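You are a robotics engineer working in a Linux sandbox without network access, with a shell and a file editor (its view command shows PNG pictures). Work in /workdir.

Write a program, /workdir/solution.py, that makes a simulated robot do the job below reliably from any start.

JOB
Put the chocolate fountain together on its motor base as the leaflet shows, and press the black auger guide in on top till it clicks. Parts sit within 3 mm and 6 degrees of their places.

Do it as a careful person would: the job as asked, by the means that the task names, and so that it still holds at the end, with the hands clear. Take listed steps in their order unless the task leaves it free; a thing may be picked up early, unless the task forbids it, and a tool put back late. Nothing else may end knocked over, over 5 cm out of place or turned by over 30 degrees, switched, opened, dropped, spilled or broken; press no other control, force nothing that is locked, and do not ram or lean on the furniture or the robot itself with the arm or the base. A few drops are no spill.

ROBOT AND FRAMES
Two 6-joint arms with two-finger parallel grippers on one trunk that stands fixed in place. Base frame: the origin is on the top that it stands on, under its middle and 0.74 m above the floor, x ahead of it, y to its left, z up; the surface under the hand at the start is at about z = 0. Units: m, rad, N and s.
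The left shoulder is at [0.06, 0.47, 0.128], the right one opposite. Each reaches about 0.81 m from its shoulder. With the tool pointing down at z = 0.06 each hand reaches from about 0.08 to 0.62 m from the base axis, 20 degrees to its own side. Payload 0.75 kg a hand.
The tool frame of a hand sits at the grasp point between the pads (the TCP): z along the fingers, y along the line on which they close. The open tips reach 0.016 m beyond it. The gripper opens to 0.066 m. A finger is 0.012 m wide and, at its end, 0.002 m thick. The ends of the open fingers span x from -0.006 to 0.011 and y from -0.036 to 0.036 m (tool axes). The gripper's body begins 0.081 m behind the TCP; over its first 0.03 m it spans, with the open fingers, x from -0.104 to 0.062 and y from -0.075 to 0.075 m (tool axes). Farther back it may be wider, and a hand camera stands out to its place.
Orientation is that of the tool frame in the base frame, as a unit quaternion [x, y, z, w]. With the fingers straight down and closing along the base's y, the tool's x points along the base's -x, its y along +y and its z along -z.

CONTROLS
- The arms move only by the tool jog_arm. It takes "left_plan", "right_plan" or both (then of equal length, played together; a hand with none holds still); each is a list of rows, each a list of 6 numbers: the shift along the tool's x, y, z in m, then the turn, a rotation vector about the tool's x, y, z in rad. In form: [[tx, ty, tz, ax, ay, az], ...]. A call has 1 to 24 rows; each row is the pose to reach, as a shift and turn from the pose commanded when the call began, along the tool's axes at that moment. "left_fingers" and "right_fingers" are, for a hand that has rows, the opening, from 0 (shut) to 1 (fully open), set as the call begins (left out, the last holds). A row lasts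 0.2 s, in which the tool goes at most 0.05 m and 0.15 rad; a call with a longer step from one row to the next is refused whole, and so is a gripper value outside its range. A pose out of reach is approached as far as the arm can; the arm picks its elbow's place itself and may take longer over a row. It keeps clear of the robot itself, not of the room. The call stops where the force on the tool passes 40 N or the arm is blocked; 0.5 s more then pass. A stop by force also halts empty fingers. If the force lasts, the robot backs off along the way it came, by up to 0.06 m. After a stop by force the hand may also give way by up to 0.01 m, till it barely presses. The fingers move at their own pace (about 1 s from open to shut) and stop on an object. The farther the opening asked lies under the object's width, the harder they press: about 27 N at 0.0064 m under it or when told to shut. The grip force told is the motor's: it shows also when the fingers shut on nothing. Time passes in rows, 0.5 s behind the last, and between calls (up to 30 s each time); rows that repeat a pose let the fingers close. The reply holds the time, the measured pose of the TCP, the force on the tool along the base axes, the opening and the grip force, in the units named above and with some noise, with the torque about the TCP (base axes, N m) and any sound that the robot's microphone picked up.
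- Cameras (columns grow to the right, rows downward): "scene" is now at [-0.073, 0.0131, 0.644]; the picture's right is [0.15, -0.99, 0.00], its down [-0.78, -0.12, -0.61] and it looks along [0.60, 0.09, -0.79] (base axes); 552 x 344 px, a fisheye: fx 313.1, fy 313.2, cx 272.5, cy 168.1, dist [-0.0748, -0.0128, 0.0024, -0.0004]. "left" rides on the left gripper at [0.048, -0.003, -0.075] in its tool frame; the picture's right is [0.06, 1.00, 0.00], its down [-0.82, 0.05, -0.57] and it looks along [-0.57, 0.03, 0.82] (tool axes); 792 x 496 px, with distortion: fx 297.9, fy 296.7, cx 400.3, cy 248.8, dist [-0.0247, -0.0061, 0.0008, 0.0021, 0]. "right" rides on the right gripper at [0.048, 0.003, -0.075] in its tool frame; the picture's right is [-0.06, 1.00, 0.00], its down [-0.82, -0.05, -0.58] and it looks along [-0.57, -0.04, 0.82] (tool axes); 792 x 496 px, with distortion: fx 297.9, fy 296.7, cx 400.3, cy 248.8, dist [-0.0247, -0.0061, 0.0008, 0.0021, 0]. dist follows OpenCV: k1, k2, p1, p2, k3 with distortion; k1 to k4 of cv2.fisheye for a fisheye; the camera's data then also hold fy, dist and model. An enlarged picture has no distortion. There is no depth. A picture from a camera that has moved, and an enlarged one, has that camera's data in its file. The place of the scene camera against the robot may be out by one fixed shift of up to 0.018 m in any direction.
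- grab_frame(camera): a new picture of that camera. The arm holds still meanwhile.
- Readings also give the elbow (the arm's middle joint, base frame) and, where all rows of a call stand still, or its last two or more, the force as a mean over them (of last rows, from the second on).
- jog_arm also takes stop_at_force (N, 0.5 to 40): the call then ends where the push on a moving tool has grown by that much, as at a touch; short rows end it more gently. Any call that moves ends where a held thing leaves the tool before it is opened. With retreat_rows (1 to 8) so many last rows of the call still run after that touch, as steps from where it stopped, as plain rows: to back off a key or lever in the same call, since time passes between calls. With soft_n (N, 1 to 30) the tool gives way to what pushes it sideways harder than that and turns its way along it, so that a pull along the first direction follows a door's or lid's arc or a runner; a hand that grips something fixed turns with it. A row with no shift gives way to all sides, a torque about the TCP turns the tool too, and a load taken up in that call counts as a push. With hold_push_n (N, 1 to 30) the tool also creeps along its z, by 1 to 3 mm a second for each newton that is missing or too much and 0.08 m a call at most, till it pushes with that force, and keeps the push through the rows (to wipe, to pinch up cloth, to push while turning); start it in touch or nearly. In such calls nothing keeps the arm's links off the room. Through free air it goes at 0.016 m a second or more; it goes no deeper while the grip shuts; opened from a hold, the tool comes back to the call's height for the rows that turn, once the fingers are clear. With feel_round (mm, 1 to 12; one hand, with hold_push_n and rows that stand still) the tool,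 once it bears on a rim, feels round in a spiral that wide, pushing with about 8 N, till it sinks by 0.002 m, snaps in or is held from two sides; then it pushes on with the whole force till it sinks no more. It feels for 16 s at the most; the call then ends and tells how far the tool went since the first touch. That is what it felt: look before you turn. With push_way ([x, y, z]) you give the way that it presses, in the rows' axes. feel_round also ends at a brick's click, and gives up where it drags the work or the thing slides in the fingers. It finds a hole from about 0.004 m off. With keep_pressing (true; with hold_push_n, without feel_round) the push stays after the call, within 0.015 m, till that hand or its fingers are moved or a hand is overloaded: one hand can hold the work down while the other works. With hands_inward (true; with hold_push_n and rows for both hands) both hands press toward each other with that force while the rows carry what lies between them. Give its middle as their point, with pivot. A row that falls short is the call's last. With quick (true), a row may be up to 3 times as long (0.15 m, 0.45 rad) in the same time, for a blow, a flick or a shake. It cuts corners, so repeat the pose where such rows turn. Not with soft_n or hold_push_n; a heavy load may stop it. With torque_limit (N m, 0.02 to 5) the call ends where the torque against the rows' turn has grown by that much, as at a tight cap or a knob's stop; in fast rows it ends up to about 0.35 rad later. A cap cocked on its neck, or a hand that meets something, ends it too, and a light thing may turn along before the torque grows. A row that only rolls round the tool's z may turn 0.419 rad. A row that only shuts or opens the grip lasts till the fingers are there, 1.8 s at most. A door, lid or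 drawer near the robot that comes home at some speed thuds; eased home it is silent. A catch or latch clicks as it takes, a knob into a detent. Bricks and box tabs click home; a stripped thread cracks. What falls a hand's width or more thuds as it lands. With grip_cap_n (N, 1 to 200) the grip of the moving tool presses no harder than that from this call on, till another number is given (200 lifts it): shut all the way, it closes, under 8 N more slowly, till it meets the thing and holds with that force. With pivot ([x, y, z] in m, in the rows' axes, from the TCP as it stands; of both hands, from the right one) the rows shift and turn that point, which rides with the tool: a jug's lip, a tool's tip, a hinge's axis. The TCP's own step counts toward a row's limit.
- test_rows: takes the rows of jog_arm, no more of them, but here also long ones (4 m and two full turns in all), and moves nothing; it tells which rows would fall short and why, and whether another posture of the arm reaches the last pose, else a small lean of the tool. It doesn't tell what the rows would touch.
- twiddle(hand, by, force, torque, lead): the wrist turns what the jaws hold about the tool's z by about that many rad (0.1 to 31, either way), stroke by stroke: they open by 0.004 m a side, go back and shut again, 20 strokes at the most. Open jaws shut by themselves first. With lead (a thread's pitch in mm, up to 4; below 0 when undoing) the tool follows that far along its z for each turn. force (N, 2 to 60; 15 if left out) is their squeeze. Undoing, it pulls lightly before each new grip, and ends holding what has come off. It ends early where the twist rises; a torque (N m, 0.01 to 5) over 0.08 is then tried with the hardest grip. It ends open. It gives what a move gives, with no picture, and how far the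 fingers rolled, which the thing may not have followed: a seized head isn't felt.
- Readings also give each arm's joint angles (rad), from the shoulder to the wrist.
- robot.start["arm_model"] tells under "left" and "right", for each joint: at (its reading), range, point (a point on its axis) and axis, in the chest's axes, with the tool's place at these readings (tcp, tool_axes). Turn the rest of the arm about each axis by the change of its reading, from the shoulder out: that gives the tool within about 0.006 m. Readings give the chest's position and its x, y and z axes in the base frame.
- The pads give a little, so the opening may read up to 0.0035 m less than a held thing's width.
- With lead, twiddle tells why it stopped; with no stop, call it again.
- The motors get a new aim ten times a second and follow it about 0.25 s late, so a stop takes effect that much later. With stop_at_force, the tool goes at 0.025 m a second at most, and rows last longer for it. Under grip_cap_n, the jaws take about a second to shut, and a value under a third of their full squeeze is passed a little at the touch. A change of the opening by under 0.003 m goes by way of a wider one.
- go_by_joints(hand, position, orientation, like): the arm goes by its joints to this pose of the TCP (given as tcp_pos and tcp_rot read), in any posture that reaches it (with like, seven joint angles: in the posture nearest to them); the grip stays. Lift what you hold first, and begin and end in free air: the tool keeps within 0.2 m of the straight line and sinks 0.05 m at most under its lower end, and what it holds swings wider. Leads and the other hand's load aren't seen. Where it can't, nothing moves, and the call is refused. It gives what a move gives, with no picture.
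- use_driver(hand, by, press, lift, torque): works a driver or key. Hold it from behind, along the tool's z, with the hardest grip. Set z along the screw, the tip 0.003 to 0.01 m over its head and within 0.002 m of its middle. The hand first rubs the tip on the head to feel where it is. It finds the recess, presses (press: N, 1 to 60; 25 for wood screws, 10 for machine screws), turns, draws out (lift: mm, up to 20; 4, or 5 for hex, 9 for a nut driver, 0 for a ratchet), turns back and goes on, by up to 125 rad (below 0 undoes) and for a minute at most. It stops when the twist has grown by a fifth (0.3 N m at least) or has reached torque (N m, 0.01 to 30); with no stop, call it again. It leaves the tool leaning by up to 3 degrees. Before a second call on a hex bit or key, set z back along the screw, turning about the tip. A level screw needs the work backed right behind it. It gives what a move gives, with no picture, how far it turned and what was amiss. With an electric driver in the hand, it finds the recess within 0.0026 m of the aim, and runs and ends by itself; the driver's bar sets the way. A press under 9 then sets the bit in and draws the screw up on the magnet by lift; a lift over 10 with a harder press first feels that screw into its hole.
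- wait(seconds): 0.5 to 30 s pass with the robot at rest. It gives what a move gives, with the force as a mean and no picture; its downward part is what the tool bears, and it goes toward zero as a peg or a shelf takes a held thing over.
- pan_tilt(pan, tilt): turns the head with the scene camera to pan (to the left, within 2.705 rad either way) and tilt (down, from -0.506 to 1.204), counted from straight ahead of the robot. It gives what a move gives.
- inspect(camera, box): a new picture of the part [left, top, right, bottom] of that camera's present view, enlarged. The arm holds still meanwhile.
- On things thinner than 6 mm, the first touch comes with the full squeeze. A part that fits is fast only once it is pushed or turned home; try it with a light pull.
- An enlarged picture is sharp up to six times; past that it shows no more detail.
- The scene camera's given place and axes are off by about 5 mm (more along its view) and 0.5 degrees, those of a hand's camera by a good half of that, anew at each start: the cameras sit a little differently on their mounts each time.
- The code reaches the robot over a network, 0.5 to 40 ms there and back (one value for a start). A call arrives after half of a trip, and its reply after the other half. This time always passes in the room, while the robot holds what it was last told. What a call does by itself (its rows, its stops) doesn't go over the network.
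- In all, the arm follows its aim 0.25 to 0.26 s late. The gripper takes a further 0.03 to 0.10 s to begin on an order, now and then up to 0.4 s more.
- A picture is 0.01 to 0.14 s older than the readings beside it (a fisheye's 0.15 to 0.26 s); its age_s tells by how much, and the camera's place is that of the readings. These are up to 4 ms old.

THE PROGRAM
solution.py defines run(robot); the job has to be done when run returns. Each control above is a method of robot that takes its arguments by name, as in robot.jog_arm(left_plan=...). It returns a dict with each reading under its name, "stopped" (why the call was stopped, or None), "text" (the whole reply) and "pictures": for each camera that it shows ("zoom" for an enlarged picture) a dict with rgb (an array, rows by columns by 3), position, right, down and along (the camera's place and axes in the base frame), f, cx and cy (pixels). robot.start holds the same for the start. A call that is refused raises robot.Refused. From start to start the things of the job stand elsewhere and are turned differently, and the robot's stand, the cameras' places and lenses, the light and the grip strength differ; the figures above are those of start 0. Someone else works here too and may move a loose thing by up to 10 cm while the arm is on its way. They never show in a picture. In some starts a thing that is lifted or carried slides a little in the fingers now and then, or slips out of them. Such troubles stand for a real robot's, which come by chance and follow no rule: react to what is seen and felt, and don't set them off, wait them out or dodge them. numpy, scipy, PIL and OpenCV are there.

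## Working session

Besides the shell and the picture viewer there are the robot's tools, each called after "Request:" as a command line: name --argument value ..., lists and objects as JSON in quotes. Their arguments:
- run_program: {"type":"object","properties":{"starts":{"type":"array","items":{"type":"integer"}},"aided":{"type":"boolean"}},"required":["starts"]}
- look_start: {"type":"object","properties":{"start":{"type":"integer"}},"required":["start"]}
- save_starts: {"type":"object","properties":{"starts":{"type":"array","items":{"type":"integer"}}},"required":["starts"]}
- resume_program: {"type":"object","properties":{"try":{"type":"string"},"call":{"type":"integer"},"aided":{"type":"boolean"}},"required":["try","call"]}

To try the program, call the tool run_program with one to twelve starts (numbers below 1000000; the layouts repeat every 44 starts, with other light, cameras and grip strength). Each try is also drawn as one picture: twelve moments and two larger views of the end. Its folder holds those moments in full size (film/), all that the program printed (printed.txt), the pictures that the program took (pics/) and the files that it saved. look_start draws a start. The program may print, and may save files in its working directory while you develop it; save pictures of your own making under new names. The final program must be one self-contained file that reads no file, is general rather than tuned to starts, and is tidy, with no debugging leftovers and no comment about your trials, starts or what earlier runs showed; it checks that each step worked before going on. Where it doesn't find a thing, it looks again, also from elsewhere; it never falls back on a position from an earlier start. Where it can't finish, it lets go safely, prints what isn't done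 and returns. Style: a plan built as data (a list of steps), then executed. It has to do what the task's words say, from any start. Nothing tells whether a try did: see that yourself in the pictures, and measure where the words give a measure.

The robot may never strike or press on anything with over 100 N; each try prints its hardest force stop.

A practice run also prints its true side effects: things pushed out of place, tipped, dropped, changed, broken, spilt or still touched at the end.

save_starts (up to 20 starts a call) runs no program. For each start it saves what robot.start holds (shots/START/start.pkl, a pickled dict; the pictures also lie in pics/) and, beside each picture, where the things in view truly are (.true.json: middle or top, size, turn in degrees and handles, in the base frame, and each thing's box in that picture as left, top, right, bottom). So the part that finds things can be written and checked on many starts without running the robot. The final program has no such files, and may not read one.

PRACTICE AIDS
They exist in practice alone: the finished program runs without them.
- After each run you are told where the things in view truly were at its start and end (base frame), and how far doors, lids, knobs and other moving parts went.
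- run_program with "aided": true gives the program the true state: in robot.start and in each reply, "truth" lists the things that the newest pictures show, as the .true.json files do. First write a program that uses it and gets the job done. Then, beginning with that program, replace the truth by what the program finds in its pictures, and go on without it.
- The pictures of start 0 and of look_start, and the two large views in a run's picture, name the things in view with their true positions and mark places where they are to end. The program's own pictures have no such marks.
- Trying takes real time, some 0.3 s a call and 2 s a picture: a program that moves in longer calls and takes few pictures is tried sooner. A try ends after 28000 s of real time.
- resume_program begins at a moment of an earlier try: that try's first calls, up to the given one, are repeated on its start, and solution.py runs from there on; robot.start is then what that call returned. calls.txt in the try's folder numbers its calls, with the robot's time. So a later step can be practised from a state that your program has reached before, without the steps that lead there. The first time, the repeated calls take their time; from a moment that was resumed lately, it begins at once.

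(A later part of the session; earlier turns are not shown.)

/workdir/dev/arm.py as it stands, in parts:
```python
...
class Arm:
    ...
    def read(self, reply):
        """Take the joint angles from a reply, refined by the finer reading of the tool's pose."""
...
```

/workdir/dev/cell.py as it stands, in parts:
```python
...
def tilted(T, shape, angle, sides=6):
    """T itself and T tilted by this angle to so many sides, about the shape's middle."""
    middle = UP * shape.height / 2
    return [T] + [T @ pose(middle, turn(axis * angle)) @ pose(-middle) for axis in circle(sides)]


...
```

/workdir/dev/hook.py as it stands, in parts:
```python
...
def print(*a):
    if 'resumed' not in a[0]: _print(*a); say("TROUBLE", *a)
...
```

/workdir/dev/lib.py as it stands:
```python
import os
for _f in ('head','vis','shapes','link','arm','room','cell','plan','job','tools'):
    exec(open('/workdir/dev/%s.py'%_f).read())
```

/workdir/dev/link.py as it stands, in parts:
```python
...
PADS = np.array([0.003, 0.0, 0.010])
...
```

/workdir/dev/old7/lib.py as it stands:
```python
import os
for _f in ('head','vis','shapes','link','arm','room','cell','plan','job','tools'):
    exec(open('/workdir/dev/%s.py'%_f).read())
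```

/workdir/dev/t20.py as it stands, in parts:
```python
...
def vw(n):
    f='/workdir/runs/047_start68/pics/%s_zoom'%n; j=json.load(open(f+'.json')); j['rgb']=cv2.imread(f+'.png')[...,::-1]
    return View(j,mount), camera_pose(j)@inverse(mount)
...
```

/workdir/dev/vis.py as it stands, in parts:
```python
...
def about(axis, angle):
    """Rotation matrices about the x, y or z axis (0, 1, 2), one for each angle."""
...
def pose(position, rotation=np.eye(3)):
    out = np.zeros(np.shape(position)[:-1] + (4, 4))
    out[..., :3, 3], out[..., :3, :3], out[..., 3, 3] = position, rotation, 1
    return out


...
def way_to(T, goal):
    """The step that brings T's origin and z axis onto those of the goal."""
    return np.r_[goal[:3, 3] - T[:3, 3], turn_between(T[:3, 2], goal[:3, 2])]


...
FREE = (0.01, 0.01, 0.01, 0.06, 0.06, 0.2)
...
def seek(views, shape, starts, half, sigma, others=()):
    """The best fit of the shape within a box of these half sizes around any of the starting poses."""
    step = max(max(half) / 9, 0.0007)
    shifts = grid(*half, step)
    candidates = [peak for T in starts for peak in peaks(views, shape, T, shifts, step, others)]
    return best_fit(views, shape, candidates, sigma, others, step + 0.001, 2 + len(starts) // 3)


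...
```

```bash
cd /workdir/dev; cat arm.py; cat shapes.py; cat t20.py; cat hook.py
```

```text
class Trouble(Exception):
    """Something went wrong that a new try may mend."""


def divided(corners, counts):
    """A joint path with each of its legs cut into so many pieces."""
    legs = [np.linspace(a, b, count, endpoint=False) for a, b, count in zip(corners, corners[1:], counts)]
    return np.vstack(legs + [corners[-1]])


class Arm:
    """One arm: its readings, what the cameras have shown of their errors, and its moves."""

    STIFFNESS = np.array([80, 230, 240, 27, 74, 27])
    ERROR_SIZE = np.array([0.02, 0.015, 0.015, 0.05, 0.03, 0.05, 0.008, 0.008])
    ERROR_DRIFT = np.array([0.002, 0.005, 0.005, 0.015, 0.01, 0.01, 0.001, 0.001])

    def __init__(self, robot, side):
        self.robot, self.side = robot, side
        model, chest = robot.start["arm_model"][side], np.array(robot.start["chest position"])
        self.nominal, self.linkage = Linkage(model, chest), Linkage(model, chest)
        self.offsets = np.zeros(6)
        self.doubt = np.diag(self.ERROR_SIZE ** 2)
        self.slack = np.array([0.003, 0.007, 0.006, 0.004, 0.002, 0.003])
        self.lag = np.zeros(6)
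        self.clicked, self.least_gap = False, np.inf
        self.read(robot.start)
        self.aim = self.corrected_at = self.q
        self.mount = inverse(self.nominal.tool(self.q)) @ camera_pose(robot.start["pictures"][side])
        self.mount_error = np.eye(4)

    def read(self, reply):
        """Take the joint angles from a reply, refined by the finer reading of the tool's pose."""
        def reading(name):
            return np.array(reply[f"{self.side}_{name}"])

        q = reading("joint angles")[JOINTS] * self.nominal.signs
        T = self.nominal.tool(q)
        R = Rotation.from_quat(reading("tcp_rot")).as_matrix()
        miss = difference(T, pose(reading("tcp_pos"), R))
        weights = np.repeat([20.0, 1.0], 3)
        J = self.nominal.jacobian(q) * weights[:, None]
        self.q = q + np.linalg.solve(J.T @ J + np.eye(6), J.T @ (miss * weights))
        self.gap, self.force = float(reading("finger_gap")), reading("ft_force")
        self.clicked |= bool(re.search(r"heard.*(snap|click)", reply["text"]))
        if "left the tool" in (reply.get("stopped") or ""):
            self.least_gap = np.inf

    @property
    def holds(self):
        """Whether the fingers still have what they shut on."""
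        return self.gap > self.least_gap

    @property
    def joints(self):
        return self.q + self.offsets

    @property
    def lead(self):
        """How far the motors' aim has to lie above the arm to bear its weight."""
        return np.clip(self.aim - self.q - self.lag, -0.05, 0.05)

    @property
    def tool(self):
        return self.linkage.tool(self.joints)

    def balls(self):
        return self.linkage.balls(self.joints, self.gap)

    def true_camera(self, given):
        """The best knowledge of the hand camera's pose, from the pose that its picture gives."""
        return self.tool @ inverse(self.mount_error) @ inverse(self.nominal.tool(self.q)) @ given

    def correct(self, local, true, noise):
        """Learn the arm's errors from the true origin and axis of a frame given in the tool's frame."""
        travel = min(1.0, 0.1 + np.linalg.norm(self.q - self.corrected_at))
        self.doubt = self.doubt + np.diag((travel * self.ERROR_DRIFT) ** 2)
        self.corrected_at = self.q
        J = np.c_[self.linkage.jacobian(self.joints, local[:3, 3])[:5], np.eye(5, 2)]
        gain = self.doubt @ J.T @ np.linalg.inv(J @ self.doubt @ J.T + np.diag(np.square(noise)))
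        change = gain @ way_to(self.tool @ local, true)[:5]
        self.doubt = self.doubt - gain @ J @ self.doubt
        self.offsets = self.offsets + change[:6]
        self.linkage.shoulder = self.linkage.shoulder + np.r_[change[6:], 0]

    def jog(self, rows, fingers=None, **options):
        options[f"{self.side}_plan"] = np.asarray(rows, float).tolist()
        if fingers is not None:
            options[f"{self.side}_fingers"], self.least_gap = fingers, np.inf
        reply = self.robot.jog_arm(**options)
        self.read(reply)
        return reply

    def set_gap(self, gap):
        self.jog(np.zeros((2, 6)), min(gap / OPEN_GAP, 1.0))

    def shut(self, thin):
        """Shut the fingers on a part. The opening doesn't tell whether they have a thin one."""
        self.set_gap(0.0)
        self.least_gap = -np.inf if thin else max(self.gap - 0.008, 0.003)

    def aim_at(self, q):
        """Give the motors a known aim close to where they are."""
        T, like = self.nominal.tool(q), np.zeros(7)
        like[JOINTS] = q * self.nominal.signs
        self.aim, self.lag = q, np.zeros(6)
        try:
            self.read(self.robot.go_by_joints(hand=self.side, position=T[:3, 3].tolist(), like=like.tolist(),
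                                              orientation=Rotation.from_matrix(T[:3, :3]).as_quat().tolist()))
        except self.robot.Refused:
            self.jog(np.zeros((1, 6)))

    def strides(self, path):
        """The length of each leg of a joint path, in rows at travelling speed."""
        T = self.linkage.tool(path)
        turns = rotation_vector(T[1:, :3, :3] @ np.swapaxes(T[:-1, :3, :3], 1, 2))
        return np.max([np.linalg.norm(np.diff(T[:, :3, 3], axis=0), axis=1) / 0.035,
                       np.linalg.norm(turns, axis=1) / 0.095, abs(np.diff(path, axis=0)).max(1) / 0.15], axis=0)

    def paced(self, path, speed):
        """The joint path from here, cut into rows that go at this share of the travelling speed."""
        dense = divided([self.joints, *path], [30] * len(path))
        rows = np.r_[0, np.cumsum(self.strides(dense))] / speed
        marks = np.linspace(0, rows[-1], int(rows[-1]) + 2)[1:]
        return np.array([np.interp(marks, rows, joint) for joint in dense.T]).T

    def go(self, path, speed=1.0):
        """Go along a joint path, taking up the slack of each joint that turns back."""
        aims, last, lead = [self.aim], self.joints, self.lead
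        for q in self.paced(path, speed):
            moving = abs(q - last) > 2e-4
            self.lag, last = np.where(moving, np.sign(q - last) * self.slack, self.lag), np.where(moving, q, last)
            aims.append(q - self.offsets + lead + self.lag)
        self.play(aims + [aims[-1]] * (1 + min(2, len(aims) // 3)), lead)

    def play(self, aims, lead):
        """Give the motors one aim after the other. Where the arm is stopped, it stays there with this lead."""
        aims = divided(aims, (self.strides(np.array(aims)) / 1.3).astype(int) + 1)
        poses = self.nominal.tool(aims)
        for first in range(0, len(poses) - 1, 24):
            rows = inverse(poses[first]) @ poses[first + 1:first + 25]
            stopped = self.jog(np.c_[rows[:, :3, 3], rotation_vector(rows[:, :3, :3])])["stopped"]
            self.aim = aims[first + len(rows)]
            if stopped or abs(self.aim - self.q).max() > 0.3:
                self.aim_at(self.q + lead)
                raise Trouble(f"the {self.side} arm didn't get there: {stopped or 'it fell short'}")

    def path_through(self, local, goals):
        """A joint path that takes a frame on the tool straight through the origins and axes of the goals."""
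        q, path = self.joints, []
        weights = np.array([1, 1, 1, 0.15, 0.15, 0.03])
        for goal in goals:
            start = self.linkage.tool(q) @ local
            way = way_to(start, goal)
            count = int(np.linalg.norm(way * weights) / 0.01) + 1
            for aim in [nudged(start, way * k / count) for k in range(1, count + 1)]:
                for _ in range(3):
                    J = self.linkage.jacobian(q, local[:3, 3]) * weights[:, None]
                    miss = way_to(self.linkage.tool(q) @ local, aim) * weights
                    q = q + np.linalg.solve(J.T @ J + 0.008 ** 2 * np.eye(6), J.T @ miss)
                path.append(q)
        return path

    def gauge(self):
        """Measure each joint's slack under the present load, by a small swing up and back."""
        swing = np.array([0.012, 0.016, 0.016, 0.016, -0.016, 0.016])
        self.aim_at(self.aim)
        for _ in range(2):
            self.go([self.joints - swing], 0.15)
            before = self.q
            self.go([self.joints + swing], 0.15)
            short = 1 - (self.q - before) / swing
            self.slack = np.clip(self.slack + short * abs(swing) / 2, 0.001, 0.03)
            self.lag = np.sign(swing) * self.slack
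            if short.max() < 0.75:
                break

    def land(self, local, goal):
        """Back off a little and come down on the goal. The joints then trail their aims alike each time."""
        above, target = (self.path_through(local, [raised(goal, height)])[-1] for height in (0.007, 0.0))
        run = target - above
        way = np.where(abs(run) > 0.002, np.sign(run), np.where(self.lag < 0, -1, 1))
        start = target - way * np.maximum(abs(run), 0.005)
        self.go([start, target], 0.12)

    def bring(self, local, goal, tolerance=0.002, speed=0.35):
        """Take a frame on the tool straight to the goal through free air."""
        if np.linalg.norm(way_to(self.tool @ local, goal)[:3]) > 0.005:
            self.go(self.path_through(local, [goal]), speed)
        for attempt in range(4):
            miss = np.linalg.norm(way_to(self.tool @ local, goal)[:3] * (1, 1, 0.5))
            if miss < tolerance:
                return
            if attempt > 1 and miss > 0.006:
                raise Trouble(f"something is in the {self.side} hand's way")
            self.land(local, goal)

    def shed(self):
        """Let go of a pinched rim. It then rests on the lower finger, which draws back and dips till it slides off."""
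        lead = self.lead
        self.jog(np.outer([1, 2, 3, 4, 4], (0, 0, -0.009, 0, 0, 0)), 1.0)
        self.aim_at(self.q + lead)
        back = unit(self.tool[:3, 2] * (-1, -1, 0))
        dipped = nudged(self.tool, np.r_[0.035 * back - 0.032 * UP, 1.3 * np.cross(back, UP)])
        self.go(self.path_through(np.eye(4), [dipped, pose(0.03 * back) @ dipped]), 0.3)

    def press(self, force, seconds, **options):
        """Creep straight down till the tool pushes with this force, then ease off."""
        lower = self.path_through(np.eye(4), [raised(self.tool, -0.005)])[-1] - self.joints + self.aim
        way = unit((inverse(self.nominal.tool(self.aim)) @ self.nominal.tool(lower))[:3, 3])
        lead = self.lead
        self.jog(np.zeros((round(seconds / 0.2), 6)), hold_push_n=force, push_way=way.tolist(), **options)
        self.aim_at(self.q + lead)

    def press_to_click(self, forces):
        """Bear straight down on what the tool rests on, harder and harder till it clicks, then ease off."""
        rest, lead, start = self.aim - self.lag, self.lead, self.tool @ pose(PADS)
        give = -self.linkage.jacobian(self.joints, PADS)[2] / self.STIFFNESS
        for force in forces:
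            aside = np.linalg.norm(way_to(start, self.tool @ pose(PADS))[:2])
            if self.clicked or aside > 0.004:
                break
            aim = rest + give * force + np.clip(give * force, -self.slack, self.slack)
            self.play(divided([self.aim, aim, aim], (2, 2)), lead)
        self.aim_at(self.q + lead)


# ---------------------------------------------------------------- the parts


def tier_shape(rim, bore, brim):
    """A dome with a collar on top."""
    collar = bore + 3.1
    dome = [(collar + (rim - collar) * s, z) for s, z in ((1, 0.5), (0.85, 7), (0.62, 14), (0.35, 18.5), (0, 20))]
    return Shape([(rim, 0)] + dome + [(collar, 33), (bore, 33), (bore, 16.7), (rim - 2, 0), (rim, 0)],
                 [(bore, 33), (collar, 33), (bore, 16.7), (collar, 20), (rim, 0.1)],
                 falls=[np.pi], rights=[0.8, 0.95, 1.1], brim=brim)


def column_shape(radii, ledges, bore):
    """A tube that narrows at each of its ledges."""
    heights = [0] + ledges
    section = [(r, z) for r, low, high in zip(radii, heights, ledges) for z in (low, high)]
    return Shape([(bore, 0)] + section + [(bore, ledges[-1]), (bore, 0)], section + [(bore, ledges[-1])],
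                 [(r, low + 1, r, high - 1) for r, low, high in zip(radii, heights, ledges)], falls=[1.63],
                 rights=[0.0])


SHAPES = {
    BASE: Shape([(0, 0), (73, 0), (73, 10.5), (60.1, 61.8), (7.6, 62), (7.6, 73), (6.6, 74), (4, 74), (4, 92), (0, 92)],
                [(73, 0), (72.8, 10.5), (60.1, 61.8), (7.6, 62), (6.6, 74), (3.3, 92)],
                [(72.5, 11.5, 60.3, 61), (7.6, 62, 7.6, 72.5), (4, 74.5, 4, 91)]),
    "basin": Shape([(8.35, 0), (60, 0), (90.4, 15.4), (99, 39), (101, 40), (101, 42), (96.5, 42), (87, 18), (60, 5),
                    (31.3, 4.8), (31.3, 17.6), (29.3, 17.6), (29.3, 4.2), (8.35, 4.2), (8.35, 0)],
                   [(101, 42), (101, 40), (96.5, 42), (90.4, 15.4), (31.3, 17.6), (29.3, 17.6), (31.3, 4.8),
                    (8.35, 4.2), (8.35, 1.8)]),
    "auger": Screw([(0, 0), (7.5, 0), (7.5, 24), (5, 28), (5, 128), (3, 128), (3, 140), (2, 142), (0, 142)],
                   [(7.5, 0), (5, 128), (3, 128), (2, 142)], [(7.5, 0, 7.5, 24), (5, 29, 5, 128), (3, 128, 3, 140)],
                   (14.25, 6, 122, 29, 2.5)),
    STAND: Shape([(0, 0), (35, 0), (35, 11), (34, 12), (0, 12)], [(35, 0), (34.8, 10.7)], [(35, 1, 35, 10)]),
    "column": column_shape([28, 25.4, 22.8, 20.1, 17.1], [57.6, 83.6, 109.6, 133.5, 148], 15),
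    "large tier": tier_shape(72, 25.65, (64.5, 6, 0.75)),
    "medium tier": tier_shape(58, 23.1, (52.2, 6, 0.6)),
    "small tier": tier_shape(45, 20.5, (37, 12, 0.62)),
    "crown": Shape([(17.9, 0), (22, 0), (22, 5), (28.5, 11.4), (29, 21), (27.4, 21), (26.6, 13.8), (17.9, 9),
                    (17.9, 0)],
                   [(29, 21), (27.4, 21), (28.5, 11.4), (26.6, 13.8), (17.9, 9), (17.9, 0), (22, 0), (22, 5)],
                   [(28.5, 12, 29, 21), (22, 0, 22, 5)], falls=[np.pi], rights=[1.15, 1.3]),
    "auger guide": Shape([(0, 0), (14.1, 0), (14.1, 7.6), (17, 7.6), (17, 10.6), (8.7, 12.5), (8.7, 32), (7, 34),
                          (0, 34)],
                         [(14.1, 0), (17, 7.6), (17, 10.6), (8.7, 12.5), (8.35, 32.4)],
                         [(8.7, 14, 8.7, 32), (14.1, 1, 14.1, 7.6)], falls=[1.94, np.pi], rights=[0.3, 0.55]),
}
exec(open('/workdir/dev/lib.py').read())
import json
mount=pose([0.048,-0.003,-0.075],Rotation.from_matrix(np.array([[0.06,1,0],[-0.82,0.05,-0.57],[-0.57,0.03,0.82]]).T).as_matrix())
def vw(n):
    f='/workdir/runs/047_start68/pics/%s_zoom'%n; j=json.load(open(f+'.json')); j['rgb']=cv2.imread(f+'.png')[...,::-1]
    return View(j,mount), camera_pose(j)@inverse(mount)
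sh=SHAPES['basin']; v,tool=vw('053')
grip=inverse(tool)@pose(apply(tool,PADS)-UP*0.012)
def rep(tag,f,g): print(tag,'%.2f n%d'%(f.score,f.count),np.round(way_to(g,f.pose)[:3]*1e3,1),np.round(way_to(g,f.pose)[3:],2),'pads',np.round(apply(inverse(f.pose),PADS)*1e3,1))
f=seek([v],sh,tilted(grip,sh,0.05),(0.008,)*3,FREE); rep('053',f,grip); grip=f.pose
f=seek([vw('060')[0]],sh,tilted(grip,sh,0.05),(0.008,)*3,FREE); rep('060',f,grip)
turns=about(1,np.linspace(-1.6,1.6,41)); swings=pose(np.tile(PADS,(41,1)),turns)@pose(-PADS)
f=seek([vw('061')[0]],sh,list(swings@grip),(0.012,)*3,FREE); rep('061',f,grip); bad=f.pose
for n in ('072','079'):
    rep(n+' true',seek([vw(n)[0]],sh,tilted(grip,sh,0.05),(0.008,)*3,FREE),grip); rep(n+' bad',seek([vw(n)[0]],sh,tilted(bad,sh,0.05),(0.008,)*3,FREE),grip)


# ================================================================ DEBUG (not in the final program)
import pickle, os, sys, time, traceback, io
TRUE = {'motor base': 'fountain motor base', 'basin': 'fountain basin', 'column': 'fountain column'}
DBG = dict(truth={}, n=0, calls=0, job=None, step=None, t0=time.time())
def fm(v, k=1e3, d=1): return "[" + " ".join(f"{x*k:.{d}f}" for x in np.ravel(v)) + "]"
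if isinstance(RESUME, dict): RESUME = '/workdir/runs/' + RESUME[int(re.search(r'start(\d+)', os.getcwd())[1])] + '.pkl'
_log = open("dbg.txt", "w")
_print = print
def say(*a): _print(f"c{DBG['calls']}", *a, file=_log, flush=True)
def _overlay(view, shape, T, others):
    im = cv2.cvtColor(np.uint8(view.rgb), cv2.COLOR_RGB2BGR)
    for u in view.project(outline(view, shape, T, others, 7)[0]): cv2.circle(im, tuple(int(x) for x in np.round(u * 16)), 14, (0, 0, 255), -1, cv2.LINE_AA, 4)
    return im
def _seat(fit, shape):
    job, step = DBG['job'], DBG['step']
    txt = " SEAT " + fm(-way_to(fit.pose, job.planner.goal(step))[:5], d=1)
    a, b = (DBG['truth'].get(TRUE.get(k, k)) for k in (step.part, step.host))
    if a and b:
        mid = apply(fit.pose, UP * shape.height / 2) - apply(job.cell.poses[step.host], UP * SHAPES[step.host].height / 2)
        txt += " ERR " + fm(mid - (np.array(a['centre']) - b['centre'])) + f" tilt {a['tilt']}"
    return txt + " A " + ' '.join(DBG.pop('anch', []))
_blend = blend
def blend(views, shape, T, prior, sigma, others):
    fit = _blend(views, shape, T, prior, sigma, others)
    say(f"#{DBG['n']} {sys._getframe(1).f_code.co_name} {DBG['step'].part} score {fit.score:.2f} n{fit.count} moved {fm(way_to(prior, fit.pose)[:5])} sd {fm(np.sqrt(np.diag(fit.spread))[:3])}" + _seat(fit, shape))
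    return fit
_seek = seek
def seek(views, shape, starts, half, sigma, others=()):
    t = time.process_time(); fit = _seek(views, shape, starts, half, sigma, others); DBG['n'] += 1
    name = next((k for k, s in SHAPES.items() if s is shape), type(shape).__name__); who = sys._getframe(1).f_code.co_name
    txt = f"#{DBG['n']} {who} {name} score {fit.score:.2f} n{fit.count} moved {fm(way_to(starts[len(starts) // 2 * (len(starts) == 41)], fit.pose)[:5])}"
    job, step = DBG['job'], DBG['step']
    if who == 'see_on_tower': txt += _seat(fit, shape)
    if who == 'confirm': txt += ' at ' + fm(along(fit.pose, shape.height / 2), d=0) + ' tilt %.0f' % np.degrees(np.arccos(np.clip(fit.pose[2, 2], -1, 1)))
    if who not in ('anchor', 'sight'): say(txt)
    os.makedirs("dbg", exist_ok=True)
    for k, v in enumerate(views): cv2.imwrite(f"dbg/{DBG['n']:03d}_{k}.jpg", _overlay(v, shape, fit.pose, others))
    if KEEP:
        pickle.dump(dict(name=name, who=who, pics=[(cv2.imencode('.png', np.uint8(v.rgb))[1], v.f, v.cx, v.cy, v.camera) for v in views], starts=starts, half=half, sigma=sigma, pose=fit.pose, score=fit.score,
                         truth=DBG['truth'], poses=job and job.cell.poses, tower=job and job.cell.tower, raw=[getattr(v, 'raw', v.camera) for v in views], others=[(next((k for k, s in SHAPES.items() if s is o), None) or o.balls, T) for o, T in others]), open(f"dbg/{DBG['n']:03d}.pkl", "wb"))
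    return fit
_cands = Cell.candidates
def candidates(self, view, name, starts, step=0.003):
    t = time.process_time(); fits = _cands(self, view, name, starts, step); DBG['n'] += 1; h = SHAPES[name].height / 2
    say(f"#{DBG['n']} candidates {name} {len(starts)} {time.process_time() - t:.0f}s", ' '.join(f"{f.score:.2f}{fm(along(f.pose, h)[:2], d=0)}{np.degrees(np.arccos(np.clip(f.pose[2, 2], -1, 1))):.0f}" for f in fits[:4]), 'true', (DBG['truth'].get(TRUE.get(name, name)) or {}).get('centre'))
    os.makedirs("dbg", exist_ok=True)
    if fits and len(starts) > 3:
        cv2.imwrite(f"dbg/{DBG['n']:03d}_0.jpg", _overlay(view, SHAPES[name], fits[0].pose, []))
        pickle.dump(dict(name=name, who='candidates', pics=[(cv2.imencode('.png', np.uint8(view.rgb))[1], view.f, view.cx, view.cy, view.camera)], truth=DBG['truth'], poses=self.poses, tower=self.tower, others=[(next((k for k, s in SHAPES.items() if s is o), None) or o.balls, T) for o, T in self.bodies([name])]), open(f"dbg/{DBG['n']:03d}.pkl", "wb"))
    return fits
Cell.candidates = candidates
class Counted:
    def __init__(s, robot): s.robot = robot; s.start = robot.start; s.Refused = robot.Refused
    def __getattr__(s, name):
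        def call(**k):
            try: r = getattr(s.robot, name)(**k)
            except s.Refused as e: DBG['calls'] += 1; say("STOPPED refused", name, str(e)[:150]); raise
            DBG['calls'] += 1; DBG['last'] = r
            for t in r.get('truth') or []:
                old = DBG['truth'].get(t['name']); DBG['truth'][t['name']] = t; job = DBG['job']
                mine = job and job.move and TRUE.get(job.move.step.part, job.move.step.part) == t['name']
                if old and not mine and (np.linalg.norm(np.subtract(old['centre'], t['centre'])) > 0.004 or abs(old['tilt'] - t['tilt']) > 3): say("MOVED", t['name'], old['centre'], t['centre'], 'tilt', t['tilt'])
            if r.get('stopped'): say("STOPPED", name, r['stopped'].replace('; the commanded pose is now the measured one', ''))
            for line in r['text'].split('\n'):
                if any(w in line.lower() for w in ('sound', 'click', 'thud', 'heard', 'felt')): say("TEXT", line[:300])
            return r
        return call
def _wrap(cls, name, after):
    old = getattr(cls, name)
    def new(self, *a, **k):
        c = DBG['calls']; r = old(self, *a, **k); after(self, r, DBG['calls'] - c, *a, **k); return r
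    setattr(cls, name, new)
_wrap(Arm, 'go', lambda s, r, n, path, *a, **k: sys._getframe(2).f_code.co_name not in ('gauge',) and say(" ", s.side, sys._getframe(2).f_code.co_name, "miss", fm(way_to(s.tool, s.linkage.tool(path[-1]))[:5]), "F", fm(s.force, 1), "gap", fm(s.gap)))
_wrap(Arm, 'gauge', lambda s, r, n: say('  gauge', n, fm(s.slack), 'q', fm(s.q, 1, 2), 'lead', fm(s.lead)))
_aim_at = Arm.aim_at
def aim_at(self, q):
    b, F, t = self.tool, self.force, DBG.get('last', {}).get('time', 0); _aim_at(self, q); say('  aim_at', sys._getframe(1).f_code.co_name, 'moved', fm(way_to(b, self.tool)[:3]), 'F', fm(F, 1), fm(self.force, 1), 'dt %.1f' % (DBG['last']['time'] - t))
Arm.aim_at = aim_at
_wrap(Arm, 'press', lambda s, r, n, *a, **k: say("  press", a, k or '', "F", fm(s.force, 1), "gap", fm(s.gap), "z %.1f" % (s.tool[2, 3] * 1e3)))
_wrap(Arm, 'play', lambda s, r, n, *a: sys._getframe(2).f_code.co_name == 'press_to_click' and say('  bear F', fm(s.force, 1), 'pads', fm(apply(s.tool, PADS)), 'gap', fm(s.gap)))
_wrap(Arm, 'set_gap', lambda s, r, n, o: say("  fingers", s.side, "%.3f" % o, "gap", fm(s.gap)))
_approach = Job.approach
def approach(self, r):
    say("move", r.step.part, f"{r.cost:.2f}", r.arm.side, fm(r.start, 1, 2), fm(r.end, 1, 2), fm(r.way, d=0), 'lean %.0f' % np.degrees(np.arctan2(-r.grip[0, 2], -r.grip[2, 2]))); _approach(self, r)
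Job.approach = approach
_wrap(Job, 'note_grip', lambda s, r, n, T: sys._getframe(2).f_code.co_name == 'check_grip' and say('  pads at', fm(apply(inverse(s.move.grip), PADS)), 'up %.3f' % T[2, 2]))
_anchor = Cell.anchor
def anchor(self, view, host, half=0.0):
    b = view.raw = view.camera; r = _anchor(self, view, host, half); T = DBG['job'].planner.goal(DBG['step'])
    DBG.setdefault('anch', []).append(fm(way_to(T, view.camera @ inverse(b) @ T)[:3]) if r else 'no'); return r
Cell.anchor = anchor
_settle = Cell.settle
def settle(self):
    b = {h: a.tool for h, a in self.arms.items()}; _settle(self)
    d = {h: way_to(b[h], a.tool)[:3] for h, a in self.arms.items()}
    if max(abs(x).max() for x in d.values()) > 0.0008: say("  creep", *[fm(x) for x in d.values()])
Cell.settle = settle
def _dump(job, tag):
    st = dict(arms={h: {k: v for k, v in a.__dict__.items() if k not in ('robot', 'nominal', 'linkage')} | dict(shoulder=a.linkage.shoulder) for h, a in job.cell.arms.items()},
              cell={k: v for k, v in job.cell.__dict__.items() if k not in ('robot', 'arms', 'first_edges')}, origin=job.origin,
              move=job.move and dict(job.move._asdict(), arm=job.move.arm.side, step=job.move.step._asdict()),
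              start=job.robot.start, dbg=dict(n=DBG['n'], calls=DBG['calls'], truth=DBG['truth']), done=tag, attempt=DBG['attempt'])
    os.path.exists('edges.npy') or np.save('edges.npy', np.float16(job.cell.first_edges))
    pickle.dump(st, open(f"state_{DBG['calls']}.pkl", "wb")); say("=====", tag, f"state_{DBG['calls']} real {time.time()-DBG['t0']:.0f}s cpu {time.process_time():.0f}s", {h: fm(a.offsets, d=0) for h, a in job.cell.arms.items()})
_put_on = Job.put_on
def put_on(self, step, attempt):
    if step.part in self.cell.tower: return
    if attempt < DBG.get('skip', 0): raise Trouble('(resumed)')
    DBG['skip'] = 0; DBG['step'], DBG['attempt'] = step, attempt; _dump(self, 'again' if attempt else step.part)
    if STOP == step.part or attempt > MOST: raise SystemExit
    return _put_on(self, step, attempt)
Job.put_on = put_on
def print(*a):
    if 'resumed' not in a[0]: _print(*a); say("TROUBLE", *a)
_init, _prepare = Job.__init__, Job.prepare
def init(self, robot):
    robot = Counted(robot); st = None
    if RESUME: st = pickle.load(open(RESUME, 'rb')); now = robot.start; robot.start = st['start']
    _init(self, robot); DBG['job'] = self
    if st:
        self.cell.__dict__.update(st['cell']); DBG.update(st['dbg']); self.origin = st['origin']; DBG['skip'] = st['attempt']; self.cell.first_edges = np.float32(np.load(os.path.dirname(RESUME) + '/edges.npy')); m = st['move']
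        self.move = m and Move(**dict(m, arm=self.cell.arms[m['arm']], step=Step(**m['step'])))
        for h, a in self.cell.arms.items(): a.linkage.shoulder = st['arms'][h].pop('shoulder'); a.__dict__.update(st['arms'][h]); a.__dict__.pop('held_width', None)
Job.__init__ = init
Job.prepare = lambda self, attempt: None if RESUME else _prepare(self, attempt)
_run = run
def run(robot):
    try: _run(robot)
    except SystemExit: pass
    except Exception: say('Traceback', ' / '.join(l.strip() for l in traceback.format_exc().split('\n') if l.startswith('  File') or not l.startswith(' ')).replace('File "solution.py", ', '')); print('EXC')
    say("END", f"real {time.time()-DBG['t0']:.0f}s")
```

```bash
cd /workdir/runs/047_start68; ls; ls pics | head -100 | tr '\n' ' '; echo; sed -n 40,85p calls.txt | cut -c1-260; cat pics/060_zoom.json; cat printed.txt
```

```text
calls.txt
film
film.png
pics
printed.txt
solution.py
000_left.json 000_left.png 000_right.json 000_right.png 000_scene.json 000_scene.png 008_zoom.json 008_zoom.png 009_zoom.json 009_zoom.png 010_zoom.json 010_zoom.png 011_zoom.json 011_zoom.png 012_zoom.json 012_zoom.png 013_zoom.json 013_zoom.png 014_zoom.json 014_zoom.png 015_zoom.json 015_zoom.png 016_zoom.json 016_zoom.png 017_zoom.json 017_zoom.png 018_zoom.json 018_zoom.png 019_zoom.json 019_zoom.png 020_zoom.json 020_zoom.png 021_zoom.json 021_zoom.png 022_zoom.json 022_zoom.png 023_zoom.json 023_zoom.png 024_zoom.json 024_zoom.png 025_zoom.json 025_zoom.png 027_zoom.json 027_zoom.png 030_zoom.json 030_zoom.png 032_zoom.json 032_zoom.png 033_zoom.json 033_zoom.png 041_zoom.json 041_zoom.png 045_zoom.json 045_zoom.png 048_zoom.json 048_zoom.png 053_zoom.json 053_zoom.png 060_zoom.json 060_zoom.png 061_zoom.json 061_zoom.png 072_zoom.json 072_zoom.png 075_zoom.json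 075_zoom.png 076_zoom.json 076_zoom.png 077_zoom.json 077_zoom.png 079_zoom.json 079_zoom.png 090_zoom.json 090_zoom.png 091_zoom.json 091_zoom.png 092_zoom.json 092_zoom.png 094_zoom.json 094_zoom.png 095_zoom.json 095_zoom.png 
40 36.3 s jog_arm
41 37.3 s wait
42 37.3 s inspect
43 38.6 s jog_arm
44 41.1 s jog_arm
45 42.1 s wait
46 42.1 s inspect
47 45.7 s jog_arm
48 46.4 s go_by_joints
49 47.9 s jog_arm
50 49.4 s jog_arm
51 50.4 s wait
52 50.4 s inspect
53 50.6 s inspect
54 56.9 s jog_arm
55 58.4 s jog_arm
56 59.1 s go_by_joints
57 60.6 s jog_arm
58 62.1 s jog_arm
59 63.7 s jog_arm
60 65.2 s jog_arm
61 66.2 s wait
62 66.2 s inspect
63 67.3 s wait
64 67.3 s inspect
65 67.4 s inspect
66 67.5 s inspect
67 69.0 s wait
68 69.0 s inspect
69 70.7 s jog_arm
70 73.0 s jog_arm
71 73.9 s jog_arm
72 75.6 s jog_arm
73 77.3 s jog_arm
74 79.1 s jog_arm
75 80.8 s jog_arm
76 81.8 s wait
77 81.8 s inspect
78 81.9 s inspect
79 82.0 s inspect
80 83.3 s wait
81 83.3 s inspect
82 83.5 s inspect
83 85.3 s jog_arm
84 87.1 s jog_arm
85 88.8 s jog_arm
{"position": [0.2987, 0.1649, 0.2027], "right": [0.7554, 0.6517, -0.0686], "down": [0.4468, -0.4357, 0.7813], "along": [0.4793, -0.6209, -0.6202], "f": 244.6, "cx": 418.9, "cy": 294.7, "age_s": 0.094}Trouble: the left arm didn't get there: stopped in row 7 (left hand): the force on the tool passed its limit at 40 N (the readings are from after the stop); the commanded pose is now the measured one.
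Trouble: the left arm didn't get there: stopped in row 23 (left hand): the force on the tool passed its limit at 53 N (the readings are from after the stop); the commanded pose is now the measured one.
Trouble: there is no clear way for the left arm.
Trouble: there is no clear way for the left arm.
Trouble: there is no clear way for the left arm.
Trouble: there is no clear way for the left arm.
Trouble: there is no clear way for the left arm.
Trouble: there is no clear way for the left arm.
Trouble: there is no clear way for the left arm.
Not done: basin, auger, column, large tier, medium tier, small tier, crown, auger guide.
```

```bash
cd /workdir/runs; python3 - <<'E'
import glob,re
for f in sorted(glob.glob('*/dbg.txt')):
    L=open(f).read().split('\n')
    for i,l in enumerate(L[:-1]):
        if ' check_grip ' in l and ' check_grip ' in L[i+1] and 'score' in l:
            print(f.split('/')[0], l[:95], '|', re.sub(r'.*score','',L[i+1])[:70])
E
```

```text
031_start3 c245 #110 check_grip column score 0.19 n502 moved [8.7 -5.9 -1.4 28.0 13.5] |  0.70 n74 moved [-3.8 18.2 -73.1 575.4 238.6]
034_start45 c227 #85 check_grip large tier score 0.48 n248 moved [2.8 -0.3 -1.1 -13.4 -3.0] |  0.49 n244 moved [2.8 -0.3 -1.1 -12.5 -2.9]
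036_start50 c725 #302 check_grip medium tier score 0.08 n179 moved [2.7 3.0 5.7 -28.9 60.7] |  0.30 n80 moved [14.6 50.4 54.8 -1474.9 458.3]
038_start21 c444 #167 check_grip small tier score 0.39 n225 moved [6.9 3.4 -7.0 -98.8 -14.7] |  0.73 n129 moved [-1.6 2.8 7.8 -71.3 -188.6]
038_start21 c481 #181 check_grip small tier score 0.37 n226 moved [4.9 -3.1 -4.8 -107.9 22.7] |  0.74 n130 moved [-2.2 0.5 9.2 -147.4 -150.0]
038_start21 c525 #199 check_grip small tier score 0.41 n239 moved [3.3 -2.4 8.5 -49.9 -59.9] |  0.76 n145 moved [-2.8 -1.1 7.2 -100.2 -168.8]
038_start21 c562 #213 check_grip small tier score 0.37 n216 moved [2.5 3.2 -0.2 -77.0 32.6] |  0.75 n125 moved [-0.1 4.0 7.7 -179.8 -109.7]
039_start21 c543 #202 check_grip small tier score 0.37 n227 moved [-7.5 7.2 -0.3 20.7 -17.3] |  0.75 n141 moved [3.8 -1.8 -0.8 -94.0 -155.7]
039_start21 c581 #216 check_grip small tier score 0.41 n204 moved [4.3 -1.5 -2.6 -62.4 -85.9] |  0.72 n130 moved [4.0 -2.3 0.7 -96.7 -153.5]
048_start68 c52 #34 check_grip basin score 0.43 n352 moved [-0.8 0.3 0.4 3.1 -2.9] |  0.44 n354 moved [-0.8 0.3 0.3 2.9 -2.0]
```

```bash
cd /workdir/runs/047_start68/pics; python3 - <<'E'
import cv2,numpy as np
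ims=[]
for n in ('053','060','061','072','079','094'):
    im=cv2.imread(n+'_zoom.png'); im=np.uint8(255*(im/255.)**0.6); im=cv2.resize(im,(600,int(600*im.shape[0]/im.shape[1]))); c=np.zeros((420,600,3),np.uint8); h=min(420,im.shape[0]); c[:h]=im[:h]; cv2.putText(c,n,(5,20),0,0.7,(0,255,255),2); ims.append(c)
cv2.imwrite('/tmp/a.png',np.vstack([np.hstack(ims[:3]),np.hstack(ims[3:])]))
E
```

```text
(no output)
```

View /tmp/a.png

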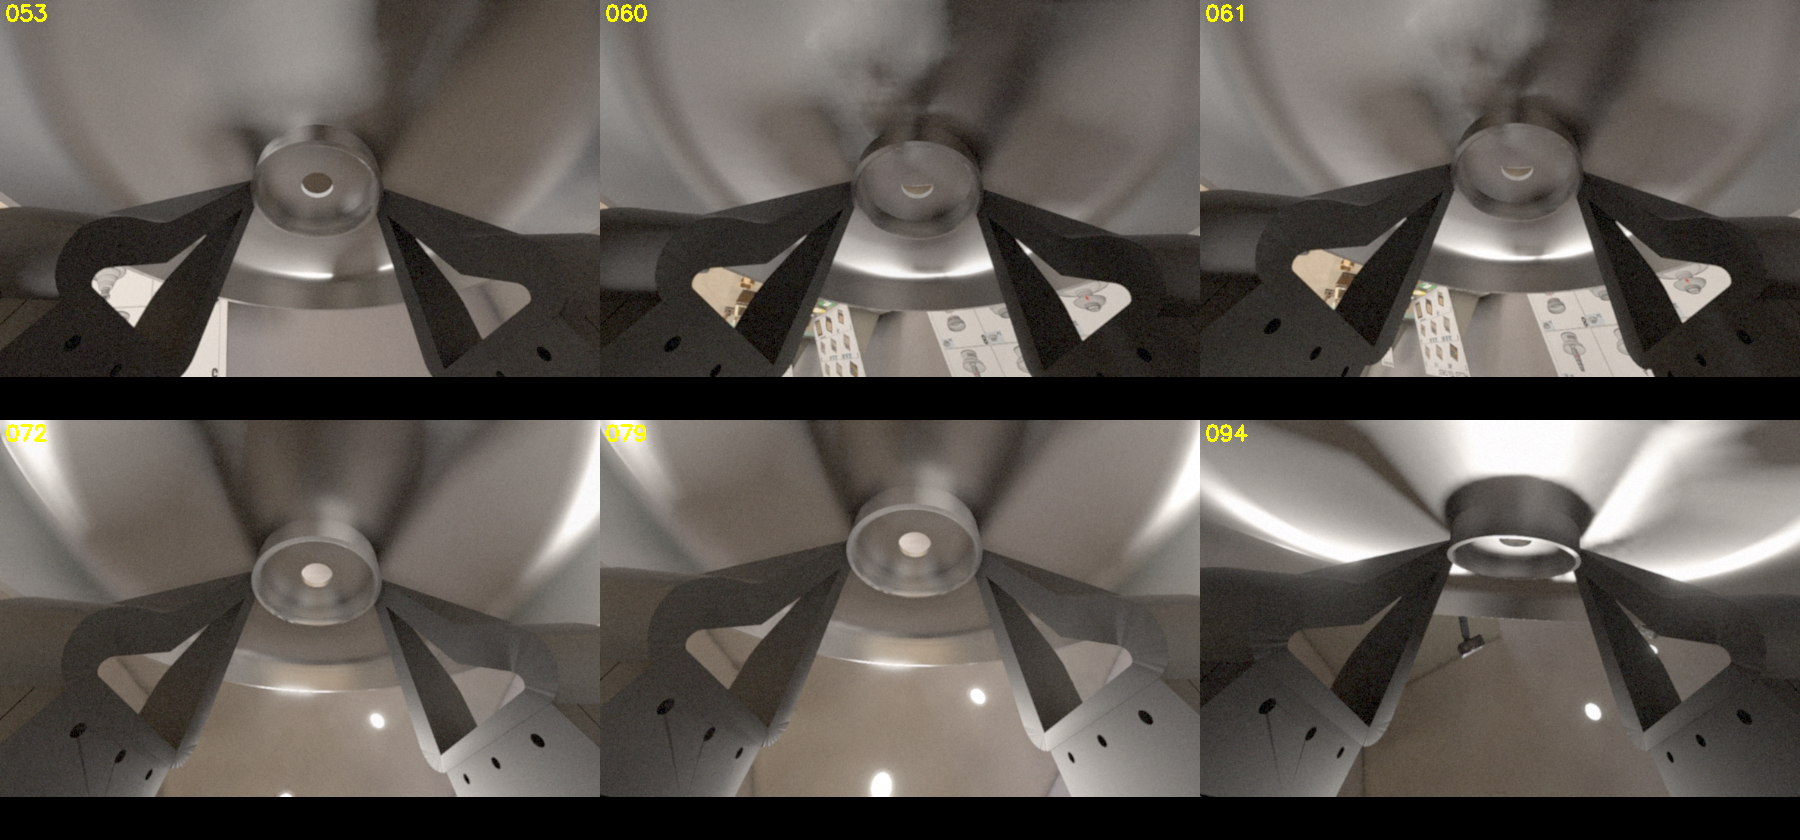

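```bash
cd /workdir/dev; cat > t21.py <<'E'
exec(open('/workdir/dev/t20.py').read().split("f=seek([v]")[0])
grip=seek([v],sh,tilted(grip,sh,0.05),(0.008,)*3,FREE).pose
V={n:vw(n)[0] for n in ('061','072')}
for a in np.linspace(-1.6,1.6,41):
    T=pose(PADS,about(1,a))@pose(-PADS)@grip
    out=[]
    for n,w in V.items():
        f=seek([w],sh,[T],(0.012,)*3,FREE); out.append('%s %.2f n%d turn %.2f'%(n,f.score,f.count,np.linalg.norm(way_to(grip,f.pose)[3:])))
    print('%.2f'%a,*out,sep='  |  ')
E
python3 t21.py
```

```text
-1.60  |  061 0.21 n470 turn 1.58  |  072 0.24 n468 turn 1.59
-1.52  |  061 0.20 n471 turn 1.54  |  072 0.22 n466 turn 1.53
-1.44  |  061 0.19 n470 turn 1.44  |  072 0.21 n467 turn 1.46
-1.36  |  061 0.17 n472 turn 1.36  |  072 0.15 n513 turn 1.37
-1.28  |  061 0.16 n420 turn 1.30  |  072 0.16 n408 turn 1.27
-1.20  |  061 0.14 n469 turn 1.21  |  072 0.18 n424 turn 1.18
-1.12  |  061 0.17 n352 turn 1.14  |  072 0.18 n433 turn 1.10
-1.04  |  061 0.16 n433 turn 1.06  |  072 0.18 n432 turn 1.04
-0.96  |  061 0.15 n412 turn 0.97  |  072 0.18 n410 turn 0.98
-0.88  |  061 0.14 n419 turn 0.87  |  072 0.16 n420 turn 0.89
-0.80  |  061 0.15 n429 turn 0.80  |  072 0.16 n450 turn 0.79
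-0.72  |  061 0.15 n457 turn 0.72  |  072 0.16 n472 turn 0.71
-0.64  |  061 0.14 n448 turn 0.65  |  072 0.15 n468 turn 0.64
-0.56  |  061 0.14 n451 turn 0.59  |  072 0.16 n455 turn 0.56
-0.48  |  061 0.17 n442 turn 0.45  |  072 0.16 n442 turn 0.48
-0.40  |  061 0.18 n437 turn 0.42  |  072 0.16 n441 turn 0.42
-0.32  |  061 0.17 n453 turn 0.33  |  072 0.17 n452 turn 0.33
-0.24  |  061 0.20 n460 turn 0.25  |  072 0.18 n454 turn 0.24
-0.16  |  061 0.23 n464 turn 0.11  |  072 0.18 n458 turn 0.15
-0.08  |  061 0.28 n462 turn 0.06  |  072 0.23 n456 turn 0.05
0.00  |  061 0.40 n472 turn 0.00  |  072 0.47 n466 turn 0.06
0.08  |  061 0.39 n472 turn 0.00  |  072 0.46 n466 turn 0.06
0.16  |  061 0.22 n461 turn 0.19  |  072 0.46 n466 turn 0.06
0.24  |  061 0.22 n466 turn 0.21  |  072 0.24 n458 turn 0.21
0.32  |  061 0.22 n467 turn 0.29  |  072 0.24 n465 turn 0.32
0.40  |  061 0.18 n436 turn 0.40  |  072 0.19 n474 turn 0.39
0.48  |  061 0.00 n0 turn 0.48  |  072 0.00 n0 turn 0.48
0.56  |  061 0.00 n0 turn 0.56  |  072 0.00 n0 turn 0.56
0.64  |  061 0.00 n0 turn 0.64  |  072 0.00 n0 turn 0.64
0.72  |  061 0.00 n0 turn 0.72  |  072 0.00 n0 turn 0.72
0.80  |  061 0.00 n0 turn 0.80  |  072 0.00 n0 turn 0.80
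0.88  |  061 0.20 n17 turn 0.88  |  072 0.11 n18 turn 0.88
0.96  |  061 0.13 n26 turn 0.97  |  072 0.22 n27 turn 0.96
1.04  |  061 0.27 n18 turn 1.04  |  072 0.23 n40 turn 1.03
1.12  |  061 0.13 n70 turn 1.11  |  072 0.17 n67 turn 1.12
1.20  |  061 0.14 n46 turn 1.19  |  072 0.15 n62 turn 1.19
1.28  |  061 0.15 n86 turn 1.27  |  072 0.20 n48 turn 1.26
1.36  |  061 0.13 n80 turn 1.34  |  072 0.14 n97 turn 1.36
1.44  |  061 0.09 n101 turn 1.42  |  072 0.12 n101 turn 1.41
1.52  |  061 0.09 n144 turn 1.54  |  072 0.12 n122 turn 1.52
1.60  |  061 0.13 n142 turn 1.61  |  072 0.12 n148 turn 1.59
```

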